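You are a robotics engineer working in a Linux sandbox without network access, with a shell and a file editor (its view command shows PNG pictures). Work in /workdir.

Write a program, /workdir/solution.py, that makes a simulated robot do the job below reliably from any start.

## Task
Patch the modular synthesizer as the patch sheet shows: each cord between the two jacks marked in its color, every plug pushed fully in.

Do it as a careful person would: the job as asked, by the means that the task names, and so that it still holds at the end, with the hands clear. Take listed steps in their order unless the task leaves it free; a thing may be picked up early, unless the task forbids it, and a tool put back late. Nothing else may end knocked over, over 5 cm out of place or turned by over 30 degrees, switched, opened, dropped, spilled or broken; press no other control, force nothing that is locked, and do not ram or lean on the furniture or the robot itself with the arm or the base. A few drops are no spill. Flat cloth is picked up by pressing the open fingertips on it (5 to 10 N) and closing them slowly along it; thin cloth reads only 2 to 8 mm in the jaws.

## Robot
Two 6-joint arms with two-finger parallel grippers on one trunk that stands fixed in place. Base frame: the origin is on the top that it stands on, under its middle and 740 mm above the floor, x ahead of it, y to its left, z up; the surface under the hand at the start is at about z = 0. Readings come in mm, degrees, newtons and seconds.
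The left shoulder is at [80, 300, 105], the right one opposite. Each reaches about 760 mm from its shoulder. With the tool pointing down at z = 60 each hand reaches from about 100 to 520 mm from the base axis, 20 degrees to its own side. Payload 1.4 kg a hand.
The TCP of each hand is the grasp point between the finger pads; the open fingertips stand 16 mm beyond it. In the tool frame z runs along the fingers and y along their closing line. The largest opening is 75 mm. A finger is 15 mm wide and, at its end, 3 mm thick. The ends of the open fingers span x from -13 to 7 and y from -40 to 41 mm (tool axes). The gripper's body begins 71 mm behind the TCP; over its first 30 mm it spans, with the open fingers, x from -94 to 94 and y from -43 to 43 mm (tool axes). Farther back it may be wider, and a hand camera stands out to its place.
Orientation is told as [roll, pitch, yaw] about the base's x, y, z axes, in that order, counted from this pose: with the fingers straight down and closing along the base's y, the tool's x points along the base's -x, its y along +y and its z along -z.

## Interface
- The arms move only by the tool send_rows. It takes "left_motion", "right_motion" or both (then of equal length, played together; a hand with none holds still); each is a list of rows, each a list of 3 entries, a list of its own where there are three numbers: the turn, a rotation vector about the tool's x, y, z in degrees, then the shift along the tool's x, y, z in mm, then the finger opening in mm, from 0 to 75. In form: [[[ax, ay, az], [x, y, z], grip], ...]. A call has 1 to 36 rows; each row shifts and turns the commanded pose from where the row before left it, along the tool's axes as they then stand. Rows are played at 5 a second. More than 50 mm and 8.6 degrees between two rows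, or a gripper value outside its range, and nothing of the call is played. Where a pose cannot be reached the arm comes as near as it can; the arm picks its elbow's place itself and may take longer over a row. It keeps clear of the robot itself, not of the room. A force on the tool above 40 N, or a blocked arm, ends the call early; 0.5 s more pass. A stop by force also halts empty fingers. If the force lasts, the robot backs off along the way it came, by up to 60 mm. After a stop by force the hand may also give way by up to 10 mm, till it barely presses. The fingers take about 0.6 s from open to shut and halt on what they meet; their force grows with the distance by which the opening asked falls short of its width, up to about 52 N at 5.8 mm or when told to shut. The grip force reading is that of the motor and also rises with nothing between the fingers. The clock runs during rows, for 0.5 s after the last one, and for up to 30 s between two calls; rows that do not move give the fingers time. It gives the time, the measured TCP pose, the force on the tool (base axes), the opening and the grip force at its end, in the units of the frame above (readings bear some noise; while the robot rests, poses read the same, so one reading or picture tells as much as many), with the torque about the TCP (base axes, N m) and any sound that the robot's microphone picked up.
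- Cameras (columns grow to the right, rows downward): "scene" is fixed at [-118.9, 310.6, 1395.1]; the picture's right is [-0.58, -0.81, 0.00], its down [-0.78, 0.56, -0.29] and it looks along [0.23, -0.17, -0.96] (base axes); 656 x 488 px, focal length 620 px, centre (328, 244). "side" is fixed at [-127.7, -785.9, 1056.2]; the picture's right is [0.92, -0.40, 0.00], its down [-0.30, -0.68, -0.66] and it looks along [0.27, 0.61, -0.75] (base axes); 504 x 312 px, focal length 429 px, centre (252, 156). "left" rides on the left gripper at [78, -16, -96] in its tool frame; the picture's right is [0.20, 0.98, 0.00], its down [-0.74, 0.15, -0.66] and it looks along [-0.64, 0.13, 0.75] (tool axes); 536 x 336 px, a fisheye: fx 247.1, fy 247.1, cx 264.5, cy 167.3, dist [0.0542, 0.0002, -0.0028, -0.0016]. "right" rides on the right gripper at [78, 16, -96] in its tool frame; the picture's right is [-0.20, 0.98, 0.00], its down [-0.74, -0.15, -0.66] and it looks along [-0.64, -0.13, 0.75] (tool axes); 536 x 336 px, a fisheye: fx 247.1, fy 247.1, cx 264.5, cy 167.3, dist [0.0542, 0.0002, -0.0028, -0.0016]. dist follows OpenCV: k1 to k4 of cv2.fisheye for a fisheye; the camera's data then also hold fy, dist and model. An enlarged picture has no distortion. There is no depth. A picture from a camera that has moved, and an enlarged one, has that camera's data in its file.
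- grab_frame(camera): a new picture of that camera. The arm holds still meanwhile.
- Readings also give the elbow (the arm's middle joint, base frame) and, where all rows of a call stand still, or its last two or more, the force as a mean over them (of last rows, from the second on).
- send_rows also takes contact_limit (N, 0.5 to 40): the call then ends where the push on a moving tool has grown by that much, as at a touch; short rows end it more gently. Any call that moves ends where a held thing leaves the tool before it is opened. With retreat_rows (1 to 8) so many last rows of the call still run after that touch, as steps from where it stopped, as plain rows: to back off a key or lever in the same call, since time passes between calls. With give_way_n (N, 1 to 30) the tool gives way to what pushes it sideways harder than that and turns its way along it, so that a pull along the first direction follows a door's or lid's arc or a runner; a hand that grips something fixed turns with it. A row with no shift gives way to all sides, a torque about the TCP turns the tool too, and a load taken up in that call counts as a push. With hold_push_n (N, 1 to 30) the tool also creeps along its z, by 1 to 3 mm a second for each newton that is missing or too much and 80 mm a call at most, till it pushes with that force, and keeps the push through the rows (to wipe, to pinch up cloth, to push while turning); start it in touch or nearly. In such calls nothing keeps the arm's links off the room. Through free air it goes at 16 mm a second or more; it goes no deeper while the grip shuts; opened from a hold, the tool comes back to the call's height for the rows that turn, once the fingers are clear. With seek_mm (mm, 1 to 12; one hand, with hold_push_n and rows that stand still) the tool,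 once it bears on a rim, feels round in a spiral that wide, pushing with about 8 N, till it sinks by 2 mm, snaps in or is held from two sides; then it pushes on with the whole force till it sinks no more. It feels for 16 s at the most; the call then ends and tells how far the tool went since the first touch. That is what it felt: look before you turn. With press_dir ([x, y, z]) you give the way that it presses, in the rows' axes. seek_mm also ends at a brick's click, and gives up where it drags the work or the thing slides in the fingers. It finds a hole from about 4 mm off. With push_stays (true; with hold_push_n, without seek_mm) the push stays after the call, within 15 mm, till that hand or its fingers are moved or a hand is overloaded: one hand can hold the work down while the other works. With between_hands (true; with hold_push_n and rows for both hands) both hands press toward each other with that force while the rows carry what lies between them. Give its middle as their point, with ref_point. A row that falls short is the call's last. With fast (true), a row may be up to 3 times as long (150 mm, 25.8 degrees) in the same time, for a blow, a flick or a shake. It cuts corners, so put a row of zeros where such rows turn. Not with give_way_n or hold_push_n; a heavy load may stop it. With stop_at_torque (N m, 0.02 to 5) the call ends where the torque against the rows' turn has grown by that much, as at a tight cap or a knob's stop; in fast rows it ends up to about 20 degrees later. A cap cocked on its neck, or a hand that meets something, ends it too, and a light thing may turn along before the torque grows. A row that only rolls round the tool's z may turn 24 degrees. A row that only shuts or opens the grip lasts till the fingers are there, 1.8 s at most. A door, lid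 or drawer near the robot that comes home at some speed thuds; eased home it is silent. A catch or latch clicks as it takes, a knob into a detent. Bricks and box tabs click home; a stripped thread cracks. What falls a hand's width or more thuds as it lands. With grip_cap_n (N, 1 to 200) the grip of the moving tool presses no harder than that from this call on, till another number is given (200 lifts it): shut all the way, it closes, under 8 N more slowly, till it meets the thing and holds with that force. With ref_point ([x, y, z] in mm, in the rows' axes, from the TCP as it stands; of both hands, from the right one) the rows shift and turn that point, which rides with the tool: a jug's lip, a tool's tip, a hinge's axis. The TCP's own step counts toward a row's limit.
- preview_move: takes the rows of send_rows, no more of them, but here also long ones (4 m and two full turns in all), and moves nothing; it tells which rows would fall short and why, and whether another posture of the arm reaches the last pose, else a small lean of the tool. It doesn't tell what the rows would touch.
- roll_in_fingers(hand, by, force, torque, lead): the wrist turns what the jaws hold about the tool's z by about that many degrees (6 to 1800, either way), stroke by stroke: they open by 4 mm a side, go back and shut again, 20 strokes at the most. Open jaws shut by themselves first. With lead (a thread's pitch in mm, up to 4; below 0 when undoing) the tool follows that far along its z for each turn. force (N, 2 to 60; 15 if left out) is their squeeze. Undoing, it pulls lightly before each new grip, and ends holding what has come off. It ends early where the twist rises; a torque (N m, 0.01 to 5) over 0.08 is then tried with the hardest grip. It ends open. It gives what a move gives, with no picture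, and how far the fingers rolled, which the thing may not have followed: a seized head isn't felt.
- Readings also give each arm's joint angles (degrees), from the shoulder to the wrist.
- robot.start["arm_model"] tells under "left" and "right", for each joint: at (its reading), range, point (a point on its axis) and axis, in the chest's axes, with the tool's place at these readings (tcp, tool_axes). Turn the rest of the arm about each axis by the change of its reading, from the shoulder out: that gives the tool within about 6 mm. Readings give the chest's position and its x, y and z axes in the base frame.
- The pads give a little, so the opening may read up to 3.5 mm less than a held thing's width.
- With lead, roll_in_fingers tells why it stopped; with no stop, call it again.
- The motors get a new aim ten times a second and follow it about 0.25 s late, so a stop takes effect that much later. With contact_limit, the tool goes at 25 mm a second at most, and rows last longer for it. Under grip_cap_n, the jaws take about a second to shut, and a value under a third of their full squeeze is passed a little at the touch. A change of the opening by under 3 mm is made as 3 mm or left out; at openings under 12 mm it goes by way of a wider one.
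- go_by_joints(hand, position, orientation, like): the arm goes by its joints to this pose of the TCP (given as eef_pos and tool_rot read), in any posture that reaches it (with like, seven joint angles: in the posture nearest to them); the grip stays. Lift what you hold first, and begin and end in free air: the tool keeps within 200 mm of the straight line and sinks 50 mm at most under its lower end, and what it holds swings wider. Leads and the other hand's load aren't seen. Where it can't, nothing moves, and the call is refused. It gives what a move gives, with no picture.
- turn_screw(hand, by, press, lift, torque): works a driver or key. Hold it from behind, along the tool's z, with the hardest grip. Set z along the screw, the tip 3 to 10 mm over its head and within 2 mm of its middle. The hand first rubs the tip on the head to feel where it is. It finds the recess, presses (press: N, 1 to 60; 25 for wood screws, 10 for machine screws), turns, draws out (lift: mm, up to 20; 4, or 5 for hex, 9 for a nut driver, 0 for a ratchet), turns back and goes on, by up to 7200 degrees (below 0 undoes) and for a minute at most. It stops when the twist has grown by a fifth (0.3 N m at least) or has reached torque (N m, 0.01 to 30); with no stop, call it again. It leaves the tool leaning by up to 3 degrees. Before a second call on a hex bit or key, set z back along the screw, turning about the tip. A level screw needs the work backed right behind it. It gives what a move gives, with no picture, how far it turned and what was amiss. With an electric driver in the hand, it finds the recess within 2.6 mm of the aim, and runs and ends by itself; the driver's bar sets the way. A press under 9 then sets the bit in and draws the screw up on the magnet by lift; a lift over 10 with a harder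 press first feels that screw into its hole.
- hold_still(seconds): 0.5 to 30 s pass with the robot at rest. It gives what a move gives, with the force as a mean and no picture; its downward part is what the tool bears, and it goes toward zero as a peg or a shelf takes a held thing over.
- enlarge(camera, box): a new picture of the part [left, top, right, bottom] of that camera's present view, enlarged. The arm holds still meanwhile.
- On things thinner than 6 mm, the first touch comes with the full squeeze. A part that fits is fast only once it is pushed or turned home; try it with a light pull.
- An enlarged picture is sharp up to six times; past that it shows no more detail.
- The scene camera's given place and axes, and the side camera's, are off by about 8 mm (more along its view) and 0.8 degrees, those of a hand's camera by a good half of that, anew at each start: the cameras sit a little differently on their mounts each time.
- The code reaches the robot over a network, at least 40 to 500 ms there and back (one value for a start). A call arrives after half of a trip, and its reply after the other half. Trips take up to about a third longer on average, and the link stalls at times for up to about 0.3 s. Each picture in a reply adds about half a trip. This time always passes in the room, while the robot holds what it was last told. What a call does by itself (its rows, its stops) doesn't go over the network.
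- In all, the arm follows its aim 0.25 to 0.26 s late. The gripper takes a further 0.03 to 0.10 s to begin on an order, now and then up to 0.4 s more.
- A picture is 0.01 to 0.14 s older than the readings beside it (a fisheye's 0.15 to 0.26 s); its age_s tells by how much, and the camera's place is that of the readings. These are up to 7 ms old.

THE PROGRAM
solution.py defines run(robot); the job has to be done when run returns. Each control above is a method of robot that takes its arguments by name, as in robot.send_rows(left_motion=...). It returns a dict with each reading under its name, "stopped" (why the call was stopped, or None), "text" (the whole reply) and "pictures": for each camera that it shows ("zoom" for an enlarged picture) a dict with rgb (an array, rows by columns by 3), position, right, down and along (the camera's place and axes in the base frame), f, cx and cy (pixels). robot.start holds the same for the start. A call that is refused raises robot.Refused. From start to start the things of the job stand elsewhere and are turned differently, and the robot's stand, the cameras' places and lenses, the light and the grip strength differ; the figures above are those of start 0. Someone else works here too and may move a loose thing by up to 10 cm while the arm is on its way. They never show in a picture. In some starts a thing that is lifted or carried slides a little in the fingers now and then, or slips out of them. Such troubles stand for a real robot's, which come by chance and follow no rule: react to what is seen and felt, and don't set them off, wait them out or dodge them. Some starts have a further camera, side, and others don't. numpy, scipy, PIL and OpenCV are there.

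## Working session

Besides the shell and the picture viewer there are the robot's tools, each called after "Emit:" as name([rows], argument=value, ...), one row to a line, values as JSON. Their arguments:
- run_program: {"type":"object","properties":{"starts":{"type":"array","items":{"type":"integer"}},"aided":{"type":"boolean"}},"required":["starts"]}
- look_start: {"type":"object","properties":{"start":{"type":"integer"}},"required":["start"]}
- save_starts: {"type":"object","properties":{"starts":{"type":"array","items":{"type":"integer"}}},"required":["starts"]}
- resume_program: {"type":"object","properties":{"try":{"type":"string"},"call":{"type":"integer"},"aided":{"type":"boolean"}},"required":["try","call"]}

Start 0 reads:
time: 0.0
left_eef_pos: [397.0, 294.4, 114.4]
left_tool_rot: [-0.5, 0.7, 0.1]
left_contact_force: [0.0, -0.6, -0.4]
left_torque: [0.01, 0.03, 0.0]
left_gripper_width: 74.9
left_grasp_force: 0.0
left_joint angles: [0.6, 25.0, 0.0, 76.4, 79.2, 89.5, 0.7]
left_elbow: [191.9, 299.1, 344.0]
right_eef_pos: [397.8, -294.8, 122.2]
right_tool_rot: [0.6, 1.3, -0.3]
right_contact_force: [-0.8, -0.2, 0.4]
right_torque: [0.01, 0.01, 0.01]
right_gripper_width: 74.9
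right_grasp_force: 0.2
right_joint angles: [0.5, 26.0, 0.0, 73.5, 81.8, 89.4, 0.8]
right_elbow: [195.9, -299.1, 341.9]
chest position: [-0.0, 0.0, 105.0]
chest axes: [[1.0, 0.0, 0.0], [0.0, 1.0, 0.0], [0.0, 0.0, 1.0]]
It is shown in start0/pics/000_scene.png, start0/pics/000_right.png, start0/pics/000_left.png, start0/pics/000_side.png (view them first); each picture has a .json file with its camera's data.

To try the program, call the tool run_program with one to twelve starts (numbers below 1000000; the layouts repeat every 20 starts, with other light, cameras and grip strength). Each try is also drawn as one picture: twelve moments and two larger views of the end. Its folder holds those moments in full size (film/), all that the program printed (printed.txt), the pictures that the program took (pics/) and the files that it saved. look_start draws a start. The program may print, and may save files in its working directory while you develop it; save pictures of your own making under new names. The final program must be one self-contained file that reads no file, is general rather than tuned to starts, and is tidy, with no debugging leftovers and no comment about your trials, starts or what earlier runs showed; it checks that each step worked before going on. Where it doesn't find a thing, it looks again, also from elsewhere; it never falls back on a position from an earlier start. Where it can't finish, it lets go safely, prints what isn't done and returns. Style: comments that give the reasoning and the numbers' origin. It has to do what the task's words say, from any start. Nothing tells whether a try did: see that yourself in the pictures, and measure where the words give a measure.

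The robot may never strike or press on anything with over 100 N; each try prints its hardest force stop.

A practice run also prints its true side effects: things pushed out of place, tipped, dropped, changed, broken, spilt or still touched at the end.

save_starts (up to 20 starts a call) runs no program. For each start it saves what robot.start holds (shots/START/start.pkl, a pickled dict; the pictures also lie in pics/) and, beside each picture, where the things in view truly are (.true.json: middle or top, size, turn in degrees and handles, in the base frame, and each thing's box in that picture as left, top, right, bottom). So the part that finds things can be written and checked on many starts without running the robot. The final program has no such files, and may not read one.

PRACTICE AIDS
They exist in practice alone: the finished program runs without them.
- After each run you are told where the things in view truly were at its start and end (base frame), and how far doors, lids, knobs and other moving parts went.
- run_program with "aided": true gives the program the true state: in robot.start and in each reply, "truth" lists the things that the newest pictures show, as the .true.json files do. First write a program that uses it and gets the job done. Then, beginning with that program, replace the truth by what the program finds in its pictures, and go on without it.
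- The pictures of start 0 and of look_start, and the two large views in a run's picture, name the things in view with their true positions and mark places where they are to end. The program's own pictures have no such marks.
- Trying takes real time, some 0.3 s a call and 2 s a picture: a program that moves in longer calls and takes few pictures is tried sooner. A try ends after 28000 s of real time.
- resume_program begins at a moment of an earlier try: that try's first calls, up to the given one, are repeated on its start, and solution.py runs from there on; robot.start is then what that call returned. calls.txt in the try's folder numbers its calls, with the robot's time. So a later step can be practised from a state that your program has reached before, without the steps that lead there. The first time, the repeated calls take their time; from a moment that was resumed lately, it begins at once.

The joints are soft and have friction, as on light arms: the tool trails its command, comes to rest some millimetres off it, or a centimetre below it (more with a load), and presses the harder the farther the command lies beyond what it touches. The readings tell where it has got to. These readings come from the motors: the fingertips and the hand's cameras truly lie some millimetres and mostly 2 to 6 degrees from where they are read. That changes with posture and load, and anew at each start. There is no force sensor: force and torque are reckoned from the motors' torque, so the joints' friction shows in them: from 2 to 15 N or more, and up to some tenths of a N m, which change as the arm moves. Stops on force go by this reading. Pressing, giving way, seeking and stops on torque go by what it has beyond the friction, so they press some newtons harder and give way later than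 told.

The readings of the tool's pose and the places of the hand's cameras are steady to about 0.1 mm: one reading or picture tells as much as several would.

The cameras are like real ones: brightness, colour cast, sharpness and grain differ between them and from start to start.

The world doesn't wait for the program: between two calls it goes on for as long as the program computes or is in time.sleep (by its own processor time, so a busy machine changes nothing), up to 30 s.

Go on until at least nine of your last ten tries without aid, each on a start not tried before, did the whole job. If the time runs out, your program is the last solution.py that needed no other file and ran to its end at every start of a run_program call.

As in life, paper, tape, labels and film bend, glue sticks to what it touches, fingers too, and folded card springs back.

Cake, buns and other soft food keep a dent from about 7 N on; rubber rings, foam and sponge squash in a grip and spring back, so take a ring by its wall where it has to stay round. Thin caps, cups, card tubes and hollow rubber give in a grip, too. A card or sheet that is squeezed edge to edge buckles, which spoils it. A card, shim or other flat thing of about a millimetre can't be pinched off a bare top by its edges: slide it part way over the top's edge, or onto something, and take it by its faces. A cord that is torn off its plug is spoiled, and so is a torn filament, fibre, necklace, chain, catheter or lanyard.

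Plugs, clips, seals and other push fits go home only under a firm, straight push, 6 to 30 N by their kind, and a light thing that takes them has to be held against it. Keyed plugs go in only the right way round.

```bash
cd /workdir; ls -laR . | head -50; cat start0/pics/*.json; nproc; free -g; python3 -c "import cv2, numpy, scipy; print(cv2.__version__, numpy.__version__, scipy.__version__)"; pip list 2>/dev/null
```

```text
.:
total 16
drwxr-xr-x  4 agent agent 4096 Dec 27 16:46 .
drwxr-xr-x 22 root  root  4096 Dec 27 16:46 ..
drwxr-xr-x  2 agent agent 4096 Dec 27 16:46 pics
drwxr-xr-x  3 agent agent 4096 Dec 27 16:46 start0

./pics:
total 8
drwxr-xr-x 2 agent agent 4096 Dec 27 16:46 .
drwxr-xr-x 4 agent agent 4096 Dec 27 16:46 ..

./start0:
total 12
drwxr-xr-x 3 agent agent 4096 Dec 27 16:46 .
drwxr-xr-x 4 agent agent 4096 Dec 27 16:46 ..
drwxr-xr-x 2 agent agent 4096 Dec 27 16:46 pics

./start0/pics:
total 1440
drwxr-xr-x 2 agent agent   4096 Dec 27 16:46 .
drwxr-xr-x 3 agent agent   4096 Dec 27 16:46 ..
-rw-r--r-- 1 agent agent    273 Jan  1  1970 000_left.json
-rw-r--r-- 1 agent agent 248074 Jan  1  1970 000_left.png
-rw-r--r-- 1 agent agent    274 Jan  1  1970 000_right.json
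-rw-r--r-- 1 agent agent 261490 Jan  1  1970 000_right.png
-rw-r--r-- 1 agent agent    197 Jan  1  1970 000_scene.json
-rw-r--r-- 1 agent agent 604550 Jan  1  1970 000_scene.png
-rw-r--r-- 1 agent agent    198 Jan  1  1970 000_side.json
-rw-r--r-- 1 agent agent 327934 Jan  1  1970 000_side.png
{"position": [319.5, 279.6, 212.1], "right": [-0.2047, 0.9788, -0.0063], "down": [0.7459, 0.1602, 0.6466], "along": [0.6339, 0.1277, -0.7628], "f": 247.1, "cx": 264.5, "cy": 167.3, "fy": 247.1, "dist": [0.0542, 0.0002, -0.0028, -0.0016], "model": "fisheye", "age_s": 0.221}{"position": [321.0, -278.7, 219.7], "right": [0.2073, 0.9783, 0.0056], "down": [0.7519, -0.1629, 0.6389], "along": [0.6259, -0.1283, -0.7693], "f": 247.1, "cx": 264.5, "cy": 167.3, "fy": 247.1, "dist": [0.0542, 0.0002, -0.0028, -0.0016], "model": "fisheye", "age_s": 0.171}{"position": [-118.9, 310.6, 1395.1], "right": [-0.5838, -0.8119, 0.0], "down": [-0.7773, 0.5589, -0.289], "along": [0.2346, -0.1687, -0.9573], "f": 620.2, "cx": 328.0, "cy": 244.0, "age_s": 0.046}{"position": [-127.7, -785.9, 1056.2], "right": [0.9161, -0.4011, 0.0], "down": [-0.2998, -0.6847, -0.6643], "along": [0.2664, 0.6085, -0.7475], "f": 428.6, "cx": 252.0, "cy": 156.0, "age_s": 0.064}2
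               total        used        free      shared  buff/cache   available
Mem:               3           0           3           0           0           3
Swap:              0           0           0
4.12.0 2.3.5 1.16.1
```

View /workdir/start0/pics/000_scene.png

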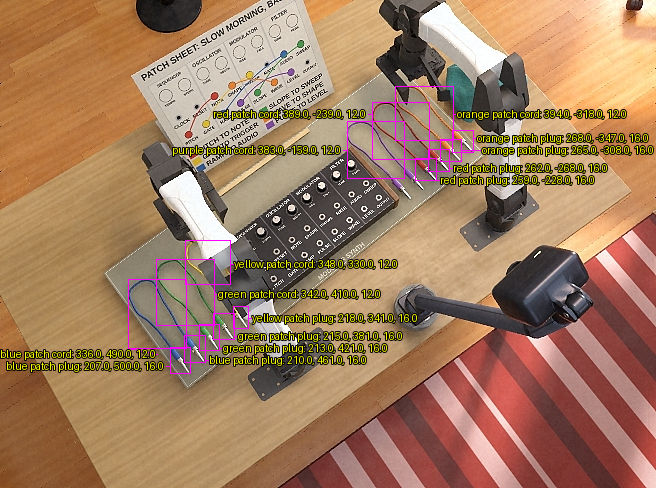

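View /workdir/start0/pics/000_right.png

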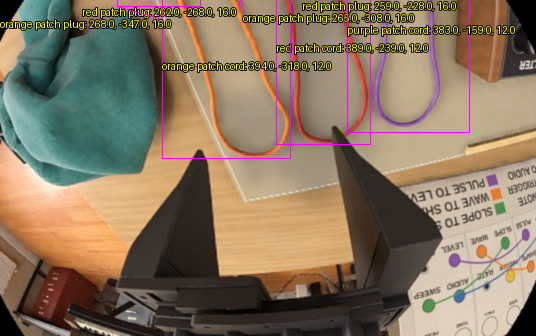

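View /workdir/start0/pics/000_left.png

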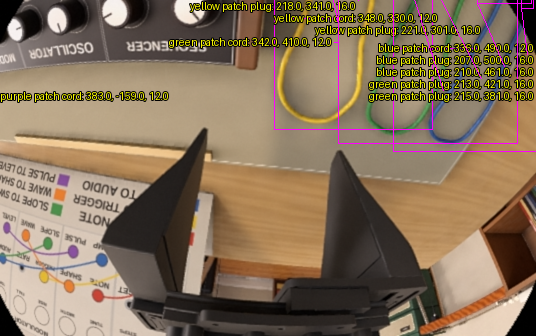

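View /workdir/start0/pics/000_side.png

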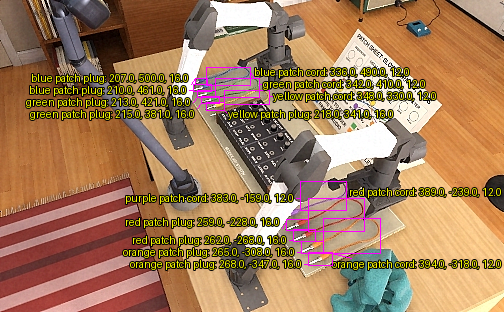

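Emit:
save_starts(starts=[0,1,2,3,4,5,6,7,8,9,10,11,12,13,14,15,16,17,18,19])

```text
shots/0: start.pkl, pics/000_scene.true.json, pics/000_right.true.json, pics/000_left.true.json, pics/000_side.true.json
shots/1: start.pkl, pics/000_scene.true.json, pics/000_right.true.json, pics/000_left.true.json, pics/000_side.true.json
shots/2: start.pkl, pics/000_scene.true.json, pics/000_right.true.json, pics/000_left.true.json, pics/000_side.true.json
shots/3: start.pkl, pics/000_scene.true.json, pics/000_right.true.json, pics/000_left.true.json, pics/000_side.true.json
shots/4: start.pkl, pics/000_scene.true.json, pics/000_right.true.json, pics/000_left.true.json, pics/000_side.true.json
shots/5: start.pkl, pics/000_scene.true.json, pics/000_right.true.json, pics/000_left.true.json, pics/000_side.true.json
shots/6: start.pkl, pics/000_scene.true.json, pics/000_right.true.json, pics/000_left.true.json, pics/000_side.true.json
shots/7: start.pkl, pics/000_scene.true.json, pics/000_right.true.json, pics/000_left.true.json, pics/000_side.true.json
shots/8: start.pkl, pics/000_scene.true.json, pics/000_right.true.json, pics/000_left.true.json, pics/000_side.true.json
shots/9: start.pkl, pics/000_scene.true.json, pics/000_right.true.json, pics/000_left.true.json, pics/000_side.true.json
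shots/10: start.pkl, pics/000_scene.true.json, pics/000_right.true.json, pics/000_left.true.json, pics/000_side.true.json
shots/11: start.pkl, pics/000_scene.true.json, pics/000_right.true.json, pics/000_left.true.json, pics/000_side.true.json
shots/12: start.pkl, pics/000_scene.true.json, pics/000_right.true.json, pics/000_left.true.json, pics/000_side.true.json
shots/13: start.pkl, pics/000_scene.true.json, pics/000_right.true.json, pics/000_left.true.json, pics/000_side.true.json
shots/14: start.pkl, pics/000_scene.true.json, pics/000_right.true.json, pics/000_left.true.json, pics/000_side.true.json
shots/15: start.pkl, pics/000_scene.true.json, pics/000_right.true.json, pics/000_left.true.json, pics/000_side.true.json
shots/16: start.pkl, pics/000_scene.true.json, pics/000_right.true.json, pics/000_left.true.json, pics/000_side.true.json
shots/17: start.pkl, pics/000_scene.true.json, pics/000_right.true.json, pics/000_left.true.json, pics/000_side.true.json
shots/18: start.pkl, pics/000_scene.true.json, pics/000_right.true.json, pics/000_left.true.json, pics/000_side.true.json
shots/19: start.pkl, pics/000_scene.true.json, pics/000_right.true.json, pics/000_left.true.json, pics/000_side.true.json
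```

```bash
cd /workdir; ls -R shots | head -40; cat shots/0/pics/*scene*.true.json
```

```text
shots:
0
1
10
11
12
13
14
15
16
17
18
19
2
3
4
5
6
7
8
9

shots/0:
pics
start.pkl

shots/0/pics:
000_left.json
000_left.png
000_left.true.json
000_right.json
000_right.png
000_right.true.json
000_scene.json
000_scene.png
000_scene.true.json
000_side.json
000_side.png
000_side.true.json

{"time_s": 0.0, "things": [{"name": "red patch cord", "centre": [389.0, -239.0, 12.0], "corners": [[459.0, -263.0, 11.0], [456.0, -213.0, 11.0], [293.0, -225.0, 16.0], [296.0, -265.0, 16.0]], "top_z": 16.0, "box": [372, 102, 429, 159]}, {"name": "red patch plug", "centre": [259.0, -228.0, 16.0], "size": [14.0, 14.0, 72.0], "yaw": -86.0, "tilt": 90, "foot_top_z": [9.0, 23.0], "box": [415, 158, 436, 180]}, {"name": "red patch plug", "centre": [262.0, -268.0, 16.0], "size": [14.0, 14.0, 72.0], "yaw": -86.0, "tilt": 90, "foot_top_z": [9.0, 23.0], "box": [428, 149, 449, 171]}, {"name": "yellow patch cord", "centre": [348.0, 330.0, 12.0], "corners": [[420.0, 313.0, 11.0], [417.0, 358.0, 11.0], [252.0, 343.0, 16.0], [255.0, 303.0, 16.0]], "top_z": 16.0, "box": [185, 240, 230, 284]}, {"name": "yellow patch plug", "centre": [218.0, 341.0, 16.0], "size": [14.0, 14.0, 72.0], "yaw": -86.0, "tilt": 90, "foot_top_z": [9.0, 23.0], "box": [233, 306, 248, 328]}, {"name": "yellow patch plug", "centre": [221.0, 301.0, 16.0], "size": [14.0, 14.0, 72.0], "yaw": -86.0, "tilt": 90, "foot_top_z": [9.0, 23.0]}, {"name": "blue patch cord", "centre": [336.0, 490.0, 12.0], "corners": [[406.0, 467.0, 11.0], [409.0, 514.0, 11.0], [241.0, 503.0, 16.0], [244.0, 463.0, 16.0]], "top_z": 16.0, "box": [128, 279, 186, 348]}, {"name": "blue patch plug", "centre": [207.0, 500.0, 16.0], "size": [14.0, 14.0, 72.0], "yaw": -86.0, "tilt":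 90, "foot_top_z": [9.0, 23.0], "box": [170, 347, 190, 373]}, {"name": "blue patch plug", "centre": [210.0, 461.0, 16.0], "size": [14.0, 14.0, 72.0], "yaw": -86.0, "tilt": 90, "foot_top_z": [9.0, 23.0], "box": [184, 335, 205, 362]}, {"name": "green patch cord", "centre": [342.0, 410.0, 12.0], "corners": [[414.0, 393.0, 11.0], [412.0, 439.0, 11.0], [247.0, 423.0, 16.0], [249.0, 383.0, 16.0]], "top_z": 16.0, "box": [156, 259, 214, 325]}, {"name": "green patch plug", "centre": [213.0, 421.0, 16.0], "size": [14.0, 14.0, 72.0], "yaw": -86.0, "tilt": 90, "foot_top_z": [9.0, 23.0], "box": [199, 324, 219, 350]}, {"name": "green patch plug", "centre": [215.0, 381.0, 16.0], "size": [14.0, 14.0, 72.0], "yaw": -86.0, "tilt": 90, "foot_top_z": [9.0, 23.0], "box": [213, 313, 234, 339]}, {"name": "orange patch cord", "centre": [394.0, -318.0, 12.0], "corners": [[466.0, -336.0, 11.0], [464.0, -290.0, 11.0], [299.0, -305.0, 16.0], [302.0, -345.0, 16.0]], "top_z": 16.0, "box": [395, 86, 453, 140]}, {"name": "orange patch plug", "centre": [265.0, -308.0, 16.0], "size": [14.0, 14.0, 72.0], "yaw": -86.0, "tilt": 90, "foot_top_z": [9.0, 23.0], "box": [440, 139, 461, 161]}, {"name": "orange patch plug", "centre": [268.0, -347.0, 16.0], "size": [14.0, 14.0, 72.0], "yaw": -86.0, "tilt": 90, "foot_top_z": [9.0, 23.0], "box": [452, 130, 473, 152]}, {"name": "purple patch cord", "centre": [383.0, -159.0, 12.0], "corners": [[455.0, -176.0, 11.0], [452.0, -131.0, 11.0], [287.0, -146.0, 16.0], [290.0, -185.0, 16.0]], "top_z": 16.0, "box": [347, 121, 404, 178]}]}
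```

```bash
cd /workdir; cat > t0.py <<'E'
import pickle, numpy as np, cv2, json
s=pickle.load(open('shots/0/start.pkl','rb'))
for k,v in s.items():
    if k=='pictures':
        for c,p in v.items(): print(c,{a:(b.shape if hasattr(b,'shape') and a=='rgb' else b) for a,b in p.items()})
    else: print(k,repr(v)[:3000])
import os
os.makedirs('v',exist_ok=True)
for g in range(5):
    ims=[cv2.imread(f'shots/{i}/pics/000_scene.png') for i in range(4*g,4*g+4)]
    print([i.shape for i in ims])
    ims=[cv2.resize(i,(984,732),interpolation=cv2.INTER_CUBIC) for i in ims]
    cv2.imwrite(f'v/m{g}.png',np.vstack([np.hstack(ims[:2]),np.hstack(ims[2:])]))
for i in range(20):
    s=pickle.load(open(f'shots/{i}/start.pkl','rb'))
    p=s['pictures']['scene']; print(i,p['position'],p['f'],p['along'],list(s['pictures']), s['left_eef_pos'], s['right_eef_pos'], s['chest position'])
E
python3 t0.py
```

```text
stopped None
text 'time: 0.0\nleft_eef_pos: [397.0, 294.4, 114.4]\nleft_tool_rot: [-0.5, 0.7, 0.1]\nleft_contact_force: [0.0, -0.6, -0.4]\nleft_torque: [0.01, 0.03, 0.0]\nleft_gripper_width: 74.9\nleft_grasp_force: 0.0\nleft_joint angles: [0.6, 25.0, 0.0, 76.4, 79.2, 89.5, 0.7]\nleft_elbow: [191.9, 299.1, 344.0]\nright_eef_pos: [397.8, -294.8, 122.2]\nright_tool_rot: [0.6, 1.3, -0.3]\nright_contact_force: [-0.8, -0.2, 0.4]\nright_torque: [0.01, 0.01, 0.01]\nright_gripper_width: 74.9\nright_grasp_force: 0.2\nright_joint angles: [0.5, 26.0, 0.0, 73.5, 81.8, 89.4, 0.8]\nright_elbow: [195.9, -299.1, 341.9]\nchest position: [-0.0, 0.0, 105.0]\nchest axes: [[1.0, 0.0, 0.0], [0.0, 1.0, 0.0], [0.0, 0.0, 1.0]]'
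time 0.0
left_eef_pos [397.0, 294.4, 114.4]
left_tool_rot [-0.5, 0.7, 0.1]
left_contact_force [0.0, -0.6, -0.4]
left_torque [0.01, 0.03, 0.0]
left_gripper_width 74.9
left_grasp_force 0.0
left_joint angles [0.6, 25.0, 0.0, 76.4, 79.2, 89.5, 0.7]
left_elbow [191.9, 299.1, 344.0]
right_eef_pos [397.8, -294.8, 122.2]
right_tool_rot [0.6, 1.3, -0.3]
right_contact_force [-0.8, -0.2, 0.4]
right_torque [0.01, 0.01, 0.01]
right_gripper_width 74.9
right_grasp_force 0.2
right_joint angles [0.5, 26.0, 0.0, 73.5, 81.8, 89.4, 0.8]
right_elbow [195.9, -299.1, 341.9]
chest position [-0.0, 0.0, 105.0]
chest axes [[1.0, 0.0, 0.0], [0.0, 1.0, 0.0], [0.0, 0.0, 1.0]]
scene {'position': array([-118.9,  310.6, 1395.1]), 'right': array([-0.5838, -0.8119,  0.    ]), 'down': array([-0.7773,  0.5589, -0.289 ]), 'along': array([ 0.2346, -0.1687, -0.9573]), 'f': 620.2, 'cx': 328.0, 'cy': 244.0, 'age_s': 0.046, 'rgb': (488, 656, 3)}
right {'position': array([ 321. , -278.7,  219.7]), 'right': array([0.2073, 0.9783, 0.0056]), 'down': array([ 0.7519, -0.1629,  0.6389]), 'along': array([ 0.6259, -0.1283, -0.7693]), 'f': 247.1, 'cx': 264.5, 'cy': 167.3, 'fy': 247.1, 'dist': array([ 0.0542,  0.0002, -0.0028, -0.0016]), 'model': 'fisheye', 'age_s': 0.171, 'rgb': (336, 536, 3)}
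left {'position': array([319.5, 279.6, 212.1]), 'right': array([-0.2047,  0.9788, -0.0063]), 'down': array([0.7459, 0.1602, 0.6466]), 'along': array([ 0.6339,  0.1277, -0.7628]), 'f': 247.1, 'cx': 264.5, 'cy': 167.3, 'fy': 247.1, 'dist': array([ 0.0542,  0.0002, -0.0028, -0.0016]), 'model': 'fisheye', 'age_s': 0.221, 'rgb': (336, 536, 3)}
side {'position': array([-127.7, -785.9, 1056.2]), 'right': array([ 0.9161, -0.4011,  0.    ]), 'down': array([-0.2998, -0.6847, -0.6643]), 'along': array([ 0.2664,  0.6085, -0.7475]), 'f': 428.6, 'cx': 252.0, 'cy': 156.0, 'age_s': 0.064, 'rgb': (312, 504, 3)}
arm_model {'left': {'at': [0.59, 25.04, 0.0, 76.42, 79.24, 89.48, 0.68], 'range': [[-148.0, 173.0], [-88.0, 118.0], [0.0, 0.0], [2.0, 175.0], [-88.0, 88.0], [2.0, 178.0], [-118.0, 118.0]], 'point': [[60.0, 300.0, -40.9], [80.0, 299.8, 0.0], [80.0, 299.8, 0.0], [191.7, 298.6, 239.2], [443.7, 296.0, 249.3], [482.3, 295.6, 174.9], [442.4, 295.7, 140.0]], 'axis': [[0.0, 0.0, -1.0], [0.0103, 0.9999, 0.0], [0.0, 0.0, 0.0], [0.0103, 0.9999, 0.0], [0.0103, 0.9999, 0.0], [0.9999, -0.0103, -0.0122], [0.0123, 0.0089, 0.9999]], 'slides': [False, False, False, False, False, False, False], 'tcp': [396.8, 294.5, 9.6], 'tool_axes': [[-0.9999, -0.0016, 0.0123], [-0.0017, 1.0, -0.0089], [-0.0123, -0.0089, -0.9999]]}, 'right': {'at': [0.52, 25.99, 0.0, 73.48, 81.8, 89.43, 0.79], 'range': [[-148.0, 173.0], [-88.0, 118.0], [0.0, 0.0], [2.0, 175.0], [-88.0, 88.0], [2.0, 178.0], [-118.0, 118.0]], 'point': [[60.0, -300.0, -40.9], [80.0, -299.8, 0.0], [80.0, -299.8, 0.0], [195.7, -298.7, 237.3], [447.2, -296.5, 256.2], [485.0, -296.1, 181.4], [444.8, -296.2, 147.0]], 'axis': [[0.0, 0.0, 1.0], [-0.0091, 1.0, 0.0], [0.0, 0.0, 0.0], [-0.0091, 1.0, 0.0], [-0.0091, 1.0, 0.0], [-0.9997, -0.0091, 0.0221], [-0.0222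, 0.0098, -0.9997]], 'slides': [False, False, False, False, False, False, False], 'tcp': [397.9, -294.7, 17.0], 'tool_axes': [[-0.9997, 0.0047, 0.0222], [0.0049, 0.9999, 0.0097], [-0.0222, 0.0098, -0.9997]]}}
[(488, 656, 3), (488, 656, 3), (488, 656, 3), (488, 656, 3)]
[(488, 656, 3), (488, 656, 3), (488, 656, 3), (488, 656, 3)]
[(488, 656, 3), (488, 656, 3), (488, 656, 3), (488, 656, 3)]
[(488, 656, 3), (488, 656, 3), (488, 656, 3), (488, 656, 3)]
[(488, 656, 3), (488, 656, 3), (488, 656, 3), (488, 656, 3)]
0 [-118.9  310.6 1395.1] 620.2 [ 0.2346 -0.1687 -0.9573] ['scene', 'right', 'left', 'side'] [397.0, 294.4, 114.4] [397.8, -294.8, 122.2] [-0.0, 0.0, 105.0]
1 [ -57.7  153.1 1418.1] 670.4 [ 0.2464 -0.0422 -0.9683] ['scene', 'right', 'left', 'side'] [397.0, 294.7, 115.9] [398.2, -295.3, 122.6] [0.0, 0.1, 105.2]
2 [ 435.1   95.  1108.2] 549.0 [-0.2345  0.0653 -0.9699] ['scene', 'right', 'left', 'side'] [397.4, 294.9, 111.3] [398.1, -295.0, 122.0] [0.1, 0.1, 105.0]
3 [  96.7    7.3 1089.7] 512.2 [ 0.1461  0.1173 -0.9823] ['scene', 'right', 'left', 'side'] [214.0, 511.5, 122.3] [397.5, -295.0, 125.3] [0.1, -0.2, 104.9]
4 [-134.9  273.  1373.1] 670.4 [ 0.2728 -0.1482 -0.9506] ['scene', 'right', 'left', 'side'] [397.4, 294.4, 115.3] [398.0, -295.6, 122.3] [-0.1, -0.1, 105.0]
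5 [-114.6  287.8 1399.6] 604.1 [ 0.2464 -0.1613 -0.9556] ['scene', 'right', 'left', 'side'] [397.5, 295.0, 114.2] [398.5, -294.7, 121.7] [-0.2, 0.0, 105.1]
6 [ -19.1  309.6 1042.5] 426.2 [ 0.2275 -0.2039 -0.9522] ['scene', 'right', 'left', 'side'] [398.5, 295.4, 110.1] [398.6, -294.6, 122.2] [0.0, -0.2, 105.1]
7 [  33.   210.  1074.6] 447.7 [ 0.1707 -0.1157 -0.9785] ['scene', 'right', 'left', 'side'] [397.6, 294.2, 114.6] [398.7, -294.2, 122.0] [0.1, 0.0, 105.0]
8 [ 115.1  -41.6 1092.5] 457.7 [ 0.1244  0.2005 -0.9718] ['scene', 'right', 'left', 'side'] [223.5, 616.2, 108.0] [398.1, -294.8, 122.1] [0.1, 0.1, 105.1]
9 [  22.3  -71.7 1051.9] 512.0 [ 0.2284  0.1922 -0.9544] ['scene', 'right', 'left', 'side'] [213.2, 511.7, 113.7] [397.4, -295.1, 122.0] [-0.0, -0.0, 105.0]
10 [ 486.   328.3 1433.5] 670.4 [-0.1888 -0.1394 -0.9721] ['scene', 'right', 'left', 'side'] [397.3, 293.9, 114.2] [398.5, -294.7, 121.6] [0.0, -0.0, 105.0]
11 [ 586.    59.4 1107.5] 557.0 [-0.3383  0.1391 -0.9307] ['scene', 'right', 'left', 'side'] [397.9, 294.8, 104.3] [398.0, -294.8, 122.0] [0.1, -0.0, 105.1]
12 [ 410.8  313.7 1433.9] 670.4 [-0.1298 -0.1527 -0.9797] ['scene', 'right', 'left', 'side'] [396.8, 293.7, 114.1] [398.5, -294.8, 121.8] [-0.0, 0.0, 105.1]
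13 [ -70.7  194.5 1414.1] 670.4 [ 0.2098 -0.0919 -0.9734] ['scene', 'right', 'left', 'side'] [397.1, 294.3, 114.4] [398.2, -294.9, 122.1] [0.0, 0.1, 105.0]
14 [  95.4  237.2 1082. ] 411.1 [ 0.1186 -0.1238 -0.9852] ['scene', 'right', 'left', 'side'] [397.4, 294.8, 115.4] [398.5, -294.5, 122.2] [-0.1, -0.2, 105.1]
15 [ 554.5 -137.8 1432.7] 638.1 [-0.2479  0.2576 -0.9339] ['scene', 'right', 'left', 'side'] [398.2, 294.7, 115.8] [397.8, -295.5, 122.3] [0.3, -0.1, 104.9]
16 [-102.8   51.6 1420.3] 670.4 [ 0.311   0.1134 -0.9436] ['scene', 'right', 'left', 'side'] [398.5, 294.1, 116.9] [397.8, -295.3, 121.9] [0.0, -0.1, 105.0]
17 [ 369.7   89.2 1107.7] 579.7 [-0.1159  0.0162 -0.9931] ['scene', 'right', 'left', 'side'] [397.5, 294.6, 114.6] [397.5, -294.8, 122.0] [0.1, -0.0, 105.1]
18 [ -91.5   86.5 1425.5] 670.4 [ 0.3036  0.0851 -0.949 ] ['scene', 'right', 'left', 'side'] [397.7, 294.2, 110.2] [397.6, -294.1, 122.1] [-0.1, 0.1, 105.0]
19 [ 526.9  187.8 1444.5] 670.4 [-0.1757 -0.0442 -0.9834] ['scene', 'right', 'left', 'side'] [398.0, 294.2, 113.8] [397.3, -295.1, 121.6] [0.2, -0.0, 104.9]
```

View /workdir/v/m0.png

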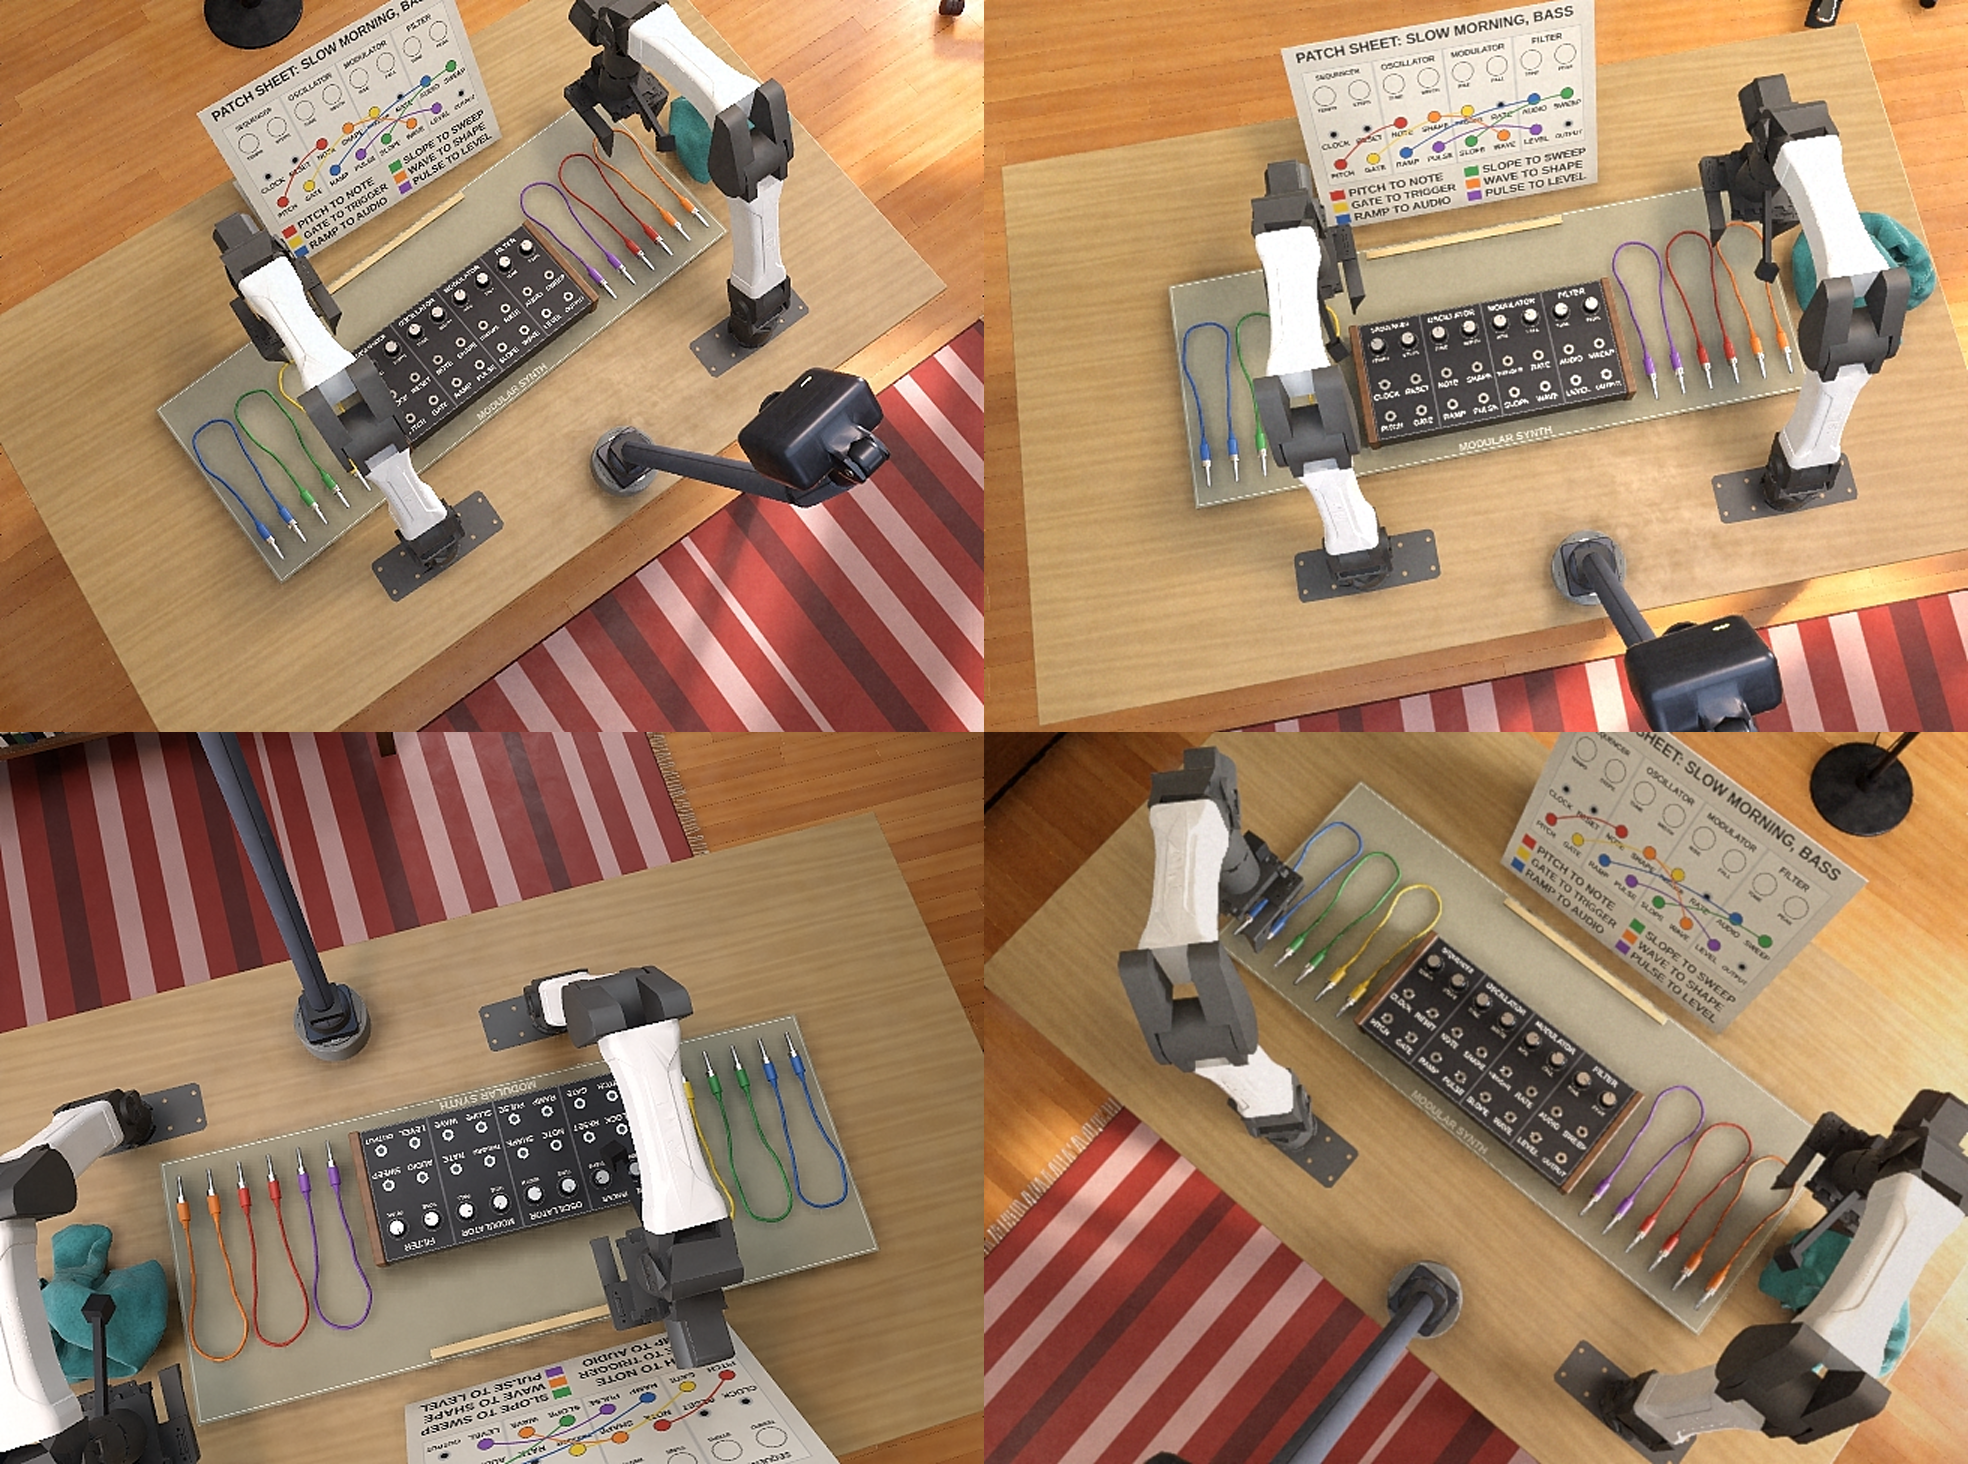

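```bash
cd /workdir; cat > t1.py <<'E'
import pickle, numpy as np, cv2, json
def proj(p,P):
    d=P-p['position']; z=d@p['along']
    return np.stack([p['cx']+p['f']*(d@p['right'])/z,p['cy']+p['f']*(d@p['down'])/z],-1)
ims=[]
for i in range(4,20):
    s=pickle.load(open(f'shots/{i}/start.pkl','rb'))
    p=s['pictures']['scene']
    X,Y=np.meshgrid(np.arange(850,50,-3.),np.arange(750,-550,-3.),indexing='ij')
    uv=proj(p,np.stack([X,Y,X*0+10],-1)).astype(np.float32)
    im=cv2.remap(p['rgb'][...,::-1],uv[...,0],uv[...,1],cv2.INTER_CUBIC)
    cv2.putText(im,str(i),(5,20),0,0.7,(255,255,255),2)
    ims.append(im)
cv2.imwrite('v/a.png',np.vstack([np.hstack(ims[4*k:4*k+4]) for k in range(4)]))
for i in range(20):
    T=json.load(open(f'shots/{i}/pics/000_scene.true.json'))['things']
    print(i,[(t['name'][:3],[int(c) for c in t['centre'][:2]],t['yaw']) for t in T if 'plug' in t['name'] and t['name'][:3] in('blu','ora','pur')], set(t['name'] for t in T if 'patch' not in t['name']))
E
python3 t1.py
```

```text
0 [('blu', [207, 500], -86.0), ('blu', [210, 461], -86.0), ('ora', [265, -308], -86.0), ('ora', [268, -347], -86.0)] set()
1 [('blu', [242, 502], -89.0), ('blu', [243, 462], -89.0), ('ora', [253, -308], -89.0), ('ora', [254, -348], -89.0)] set()
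2 [('blu', [218, 602], -92.0), ('blu', [216, 562], -92.0), ('ora', [189, -207], -92.0), ('ora', [188, -247], -92.0)] set()
3 [('blu', [256, 555], -90.0), ('blu', [256, 515], -90.0), ('ora', [256, -255], -90.0), ('ora', [256, -295], -90.0)] set()
4 [('blu', [260, 509], -91.0), ('blu', [259, 469], -91.0), ('ora', [241, -301], -91.0), ('ora', [240, -341], -91.0)] set()
5 [('blu', [218, 500], -88.0), ('blu', [220, 460], -88.0), ('ora', [249, -309], -88.0), ('ora', [251, -349], -88.0)] set()
6 [('blu', [239, 510], -90.0), ('blu', [239, 470], -90.0), ('ora', [235, -300], -90.0), ('ora', [235, -340], -90.0)] set()
7 [('blu', [242, 509], -90.0), ('blu', [242, 469], -90.0), ('ora', [247, -301], -90.0), ('ora', [248, -341], -90.0)] set()
8 [('blu', [264, 604], -91.0), ('blu', [263, 564], -91.0), ('ora', [254, -206], -91.0), ('ora', [253, -246], -91.0)] set()
9 [('blu', [262, 556], -92.0), ('blu', [260, 516], -92.0), ('ora', [230, -253], -92.0), ('ora', [228, -293], -92.0)] set()
10 [('blu', [253, 550], -92.0), ('blu', [252, 510], -92.0), ('ora', [230, -260], -92.0), ('ora', [229, -300], -92.0)] set()
11 [('blu', [256, 655], -90.0), ('blu', [256, 615], -90.0), ('ora', [256, -155], -90.0), ('ora', [256, -195], -90.0)] set()
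12 [('blu', [259, 501], -92.0), ('blu', [258, 461], -92.0), ('ora', [237, -309], -92.0), ('ora', [236, -349], -92.0)] set()
13 [('blu', [224, 503], -89.0), ('blu', [225, 463], -89.0), ('ora', [245, -307], -89.0), ('ora', [246, -347], -89.0)] set()
14 [('blu', [233, 508], -89.0), ('blu', [233, 468], -89.0), ('ora', [248, -301], -89.0), ('ora', [249, -341], -89.0)] set()
15 [('blu', [242, 653], -90.0), ('blu', [242, 613], -90.0), ('ora', [245, -157], -90.0), ('ora', [245, -197], -90.0)] set()
16 [('blu', [256, 605], -90.0), ('blu', [256, 565], -90.0), ('ora', [256, -205], -90.0), ('ora', [256, -245], -90.0)] set()
17 [('blu', [251, 503], -92.0), ('blu', [249, 463], -92.0), ('ora', [226, -307], -92.0), ('ora', [224, -347], -92.0)] set()
18 [('blu', [243, 607], -90.0), ('blu', [243, 567], -90.0), ('ora', [236, -203], -90.0), ('ora', [236, -243], -90.0)] set()
19 [('blu', [234, 557], -89.0), ('blu', [235, 517], -89.0), ('ora', [250, -253], -89.0), ('ora', [251, -293], -89.0)] set()
```

View /workdir/v/a.png

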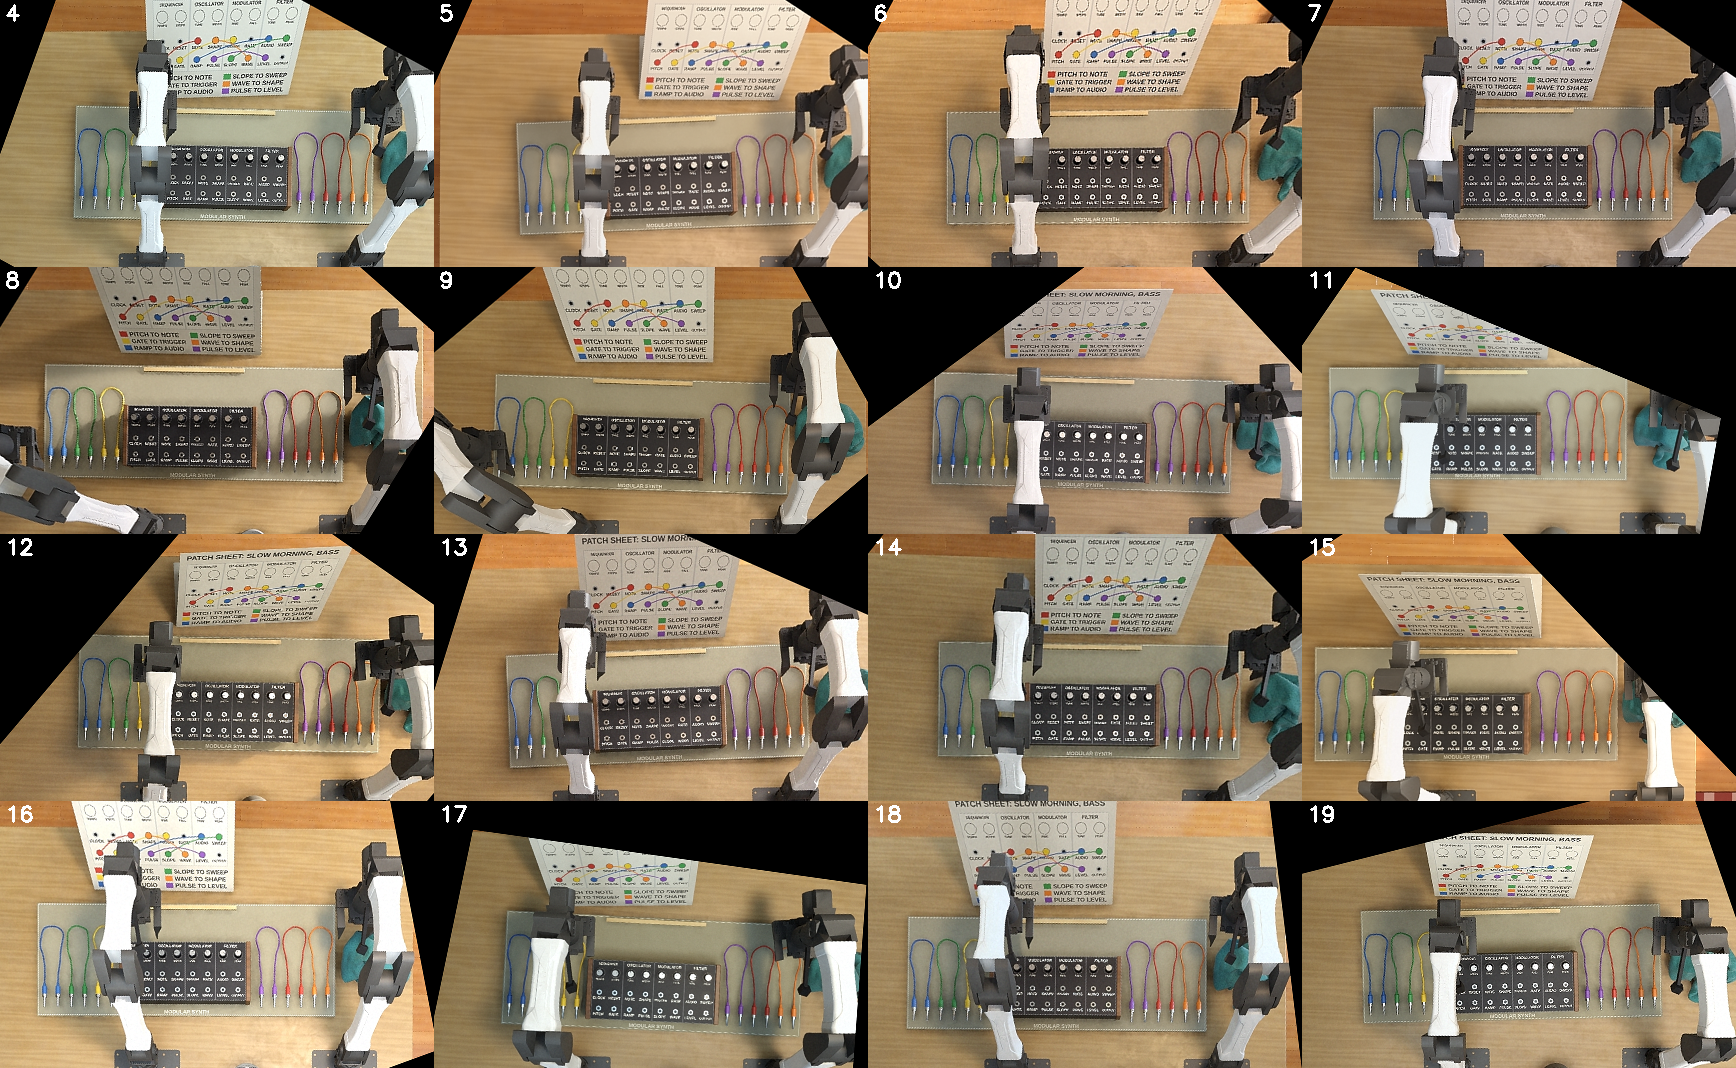

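```bash
cd /workdir; cat > solution.py <<'E'
import numpy as np, cv2, pickle
def proj(p,P):
    d=np.asarray(P,float)-p['position']; z=d@p['along']
    return np.stack([p['cx']+p['f']*(d@p['right'])/z,p['cy']+p['f']*(d@p['down'])/z],-1)
def run(robot):
    print(robot.start.get('truth'))
    def z(cam,P,w):
        p=robot.start['pictures'][cam]; u,v=proj(p,P)
        H,W=p['rgb'].shape[:2]
        h=w*H/W
        u=np.clip(u,w,W-w); v=np.clip(v,h,H-h)
        r=robot.enlarge(camera=cam,box=[int(u-w),int(v-h),int(u+w),int(v+h)])
        print(r['text']); print({k:(v if k!='rgb' else v.shape) for k,v in r['pictures']['zoom'].items()})
    z('scene',[390,-295,200],75)
    z('side',[390,-295,200],70)
    z('scene',[300,130,40],100)
    z('scene',[280,-150,16],54)
    z('side',[290,-100,30],42)
    z('scene',[640,130,150],120)
    r=robot.send_rows(right_motion=[[[0,0,0],[20,0,0],75]]*5)
    print(r['text'], r.keys(), list(r['pictures']))
    for i in range(3):
        r=robot.send_rows(right_motion=[[[0,0,0],[0,0,0],75]]*2)
        print(r['text'])
    r=robot.grab_frame(camera='right'); print(r['text'])
    r=robot.enlarge(camera='right',box=[200,50,400,175])
    print(r['text']); print({k:(v if k!='rgb' else v.shape) for k,v in r['pictures']['zoom'].items()})
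    r=robot.preview_move(right_motion=[[[0,0,0],[0,0,50],75],[[0,45,0],[0,0,0],75]]); print(r)
E
```

```text
(no output)
```

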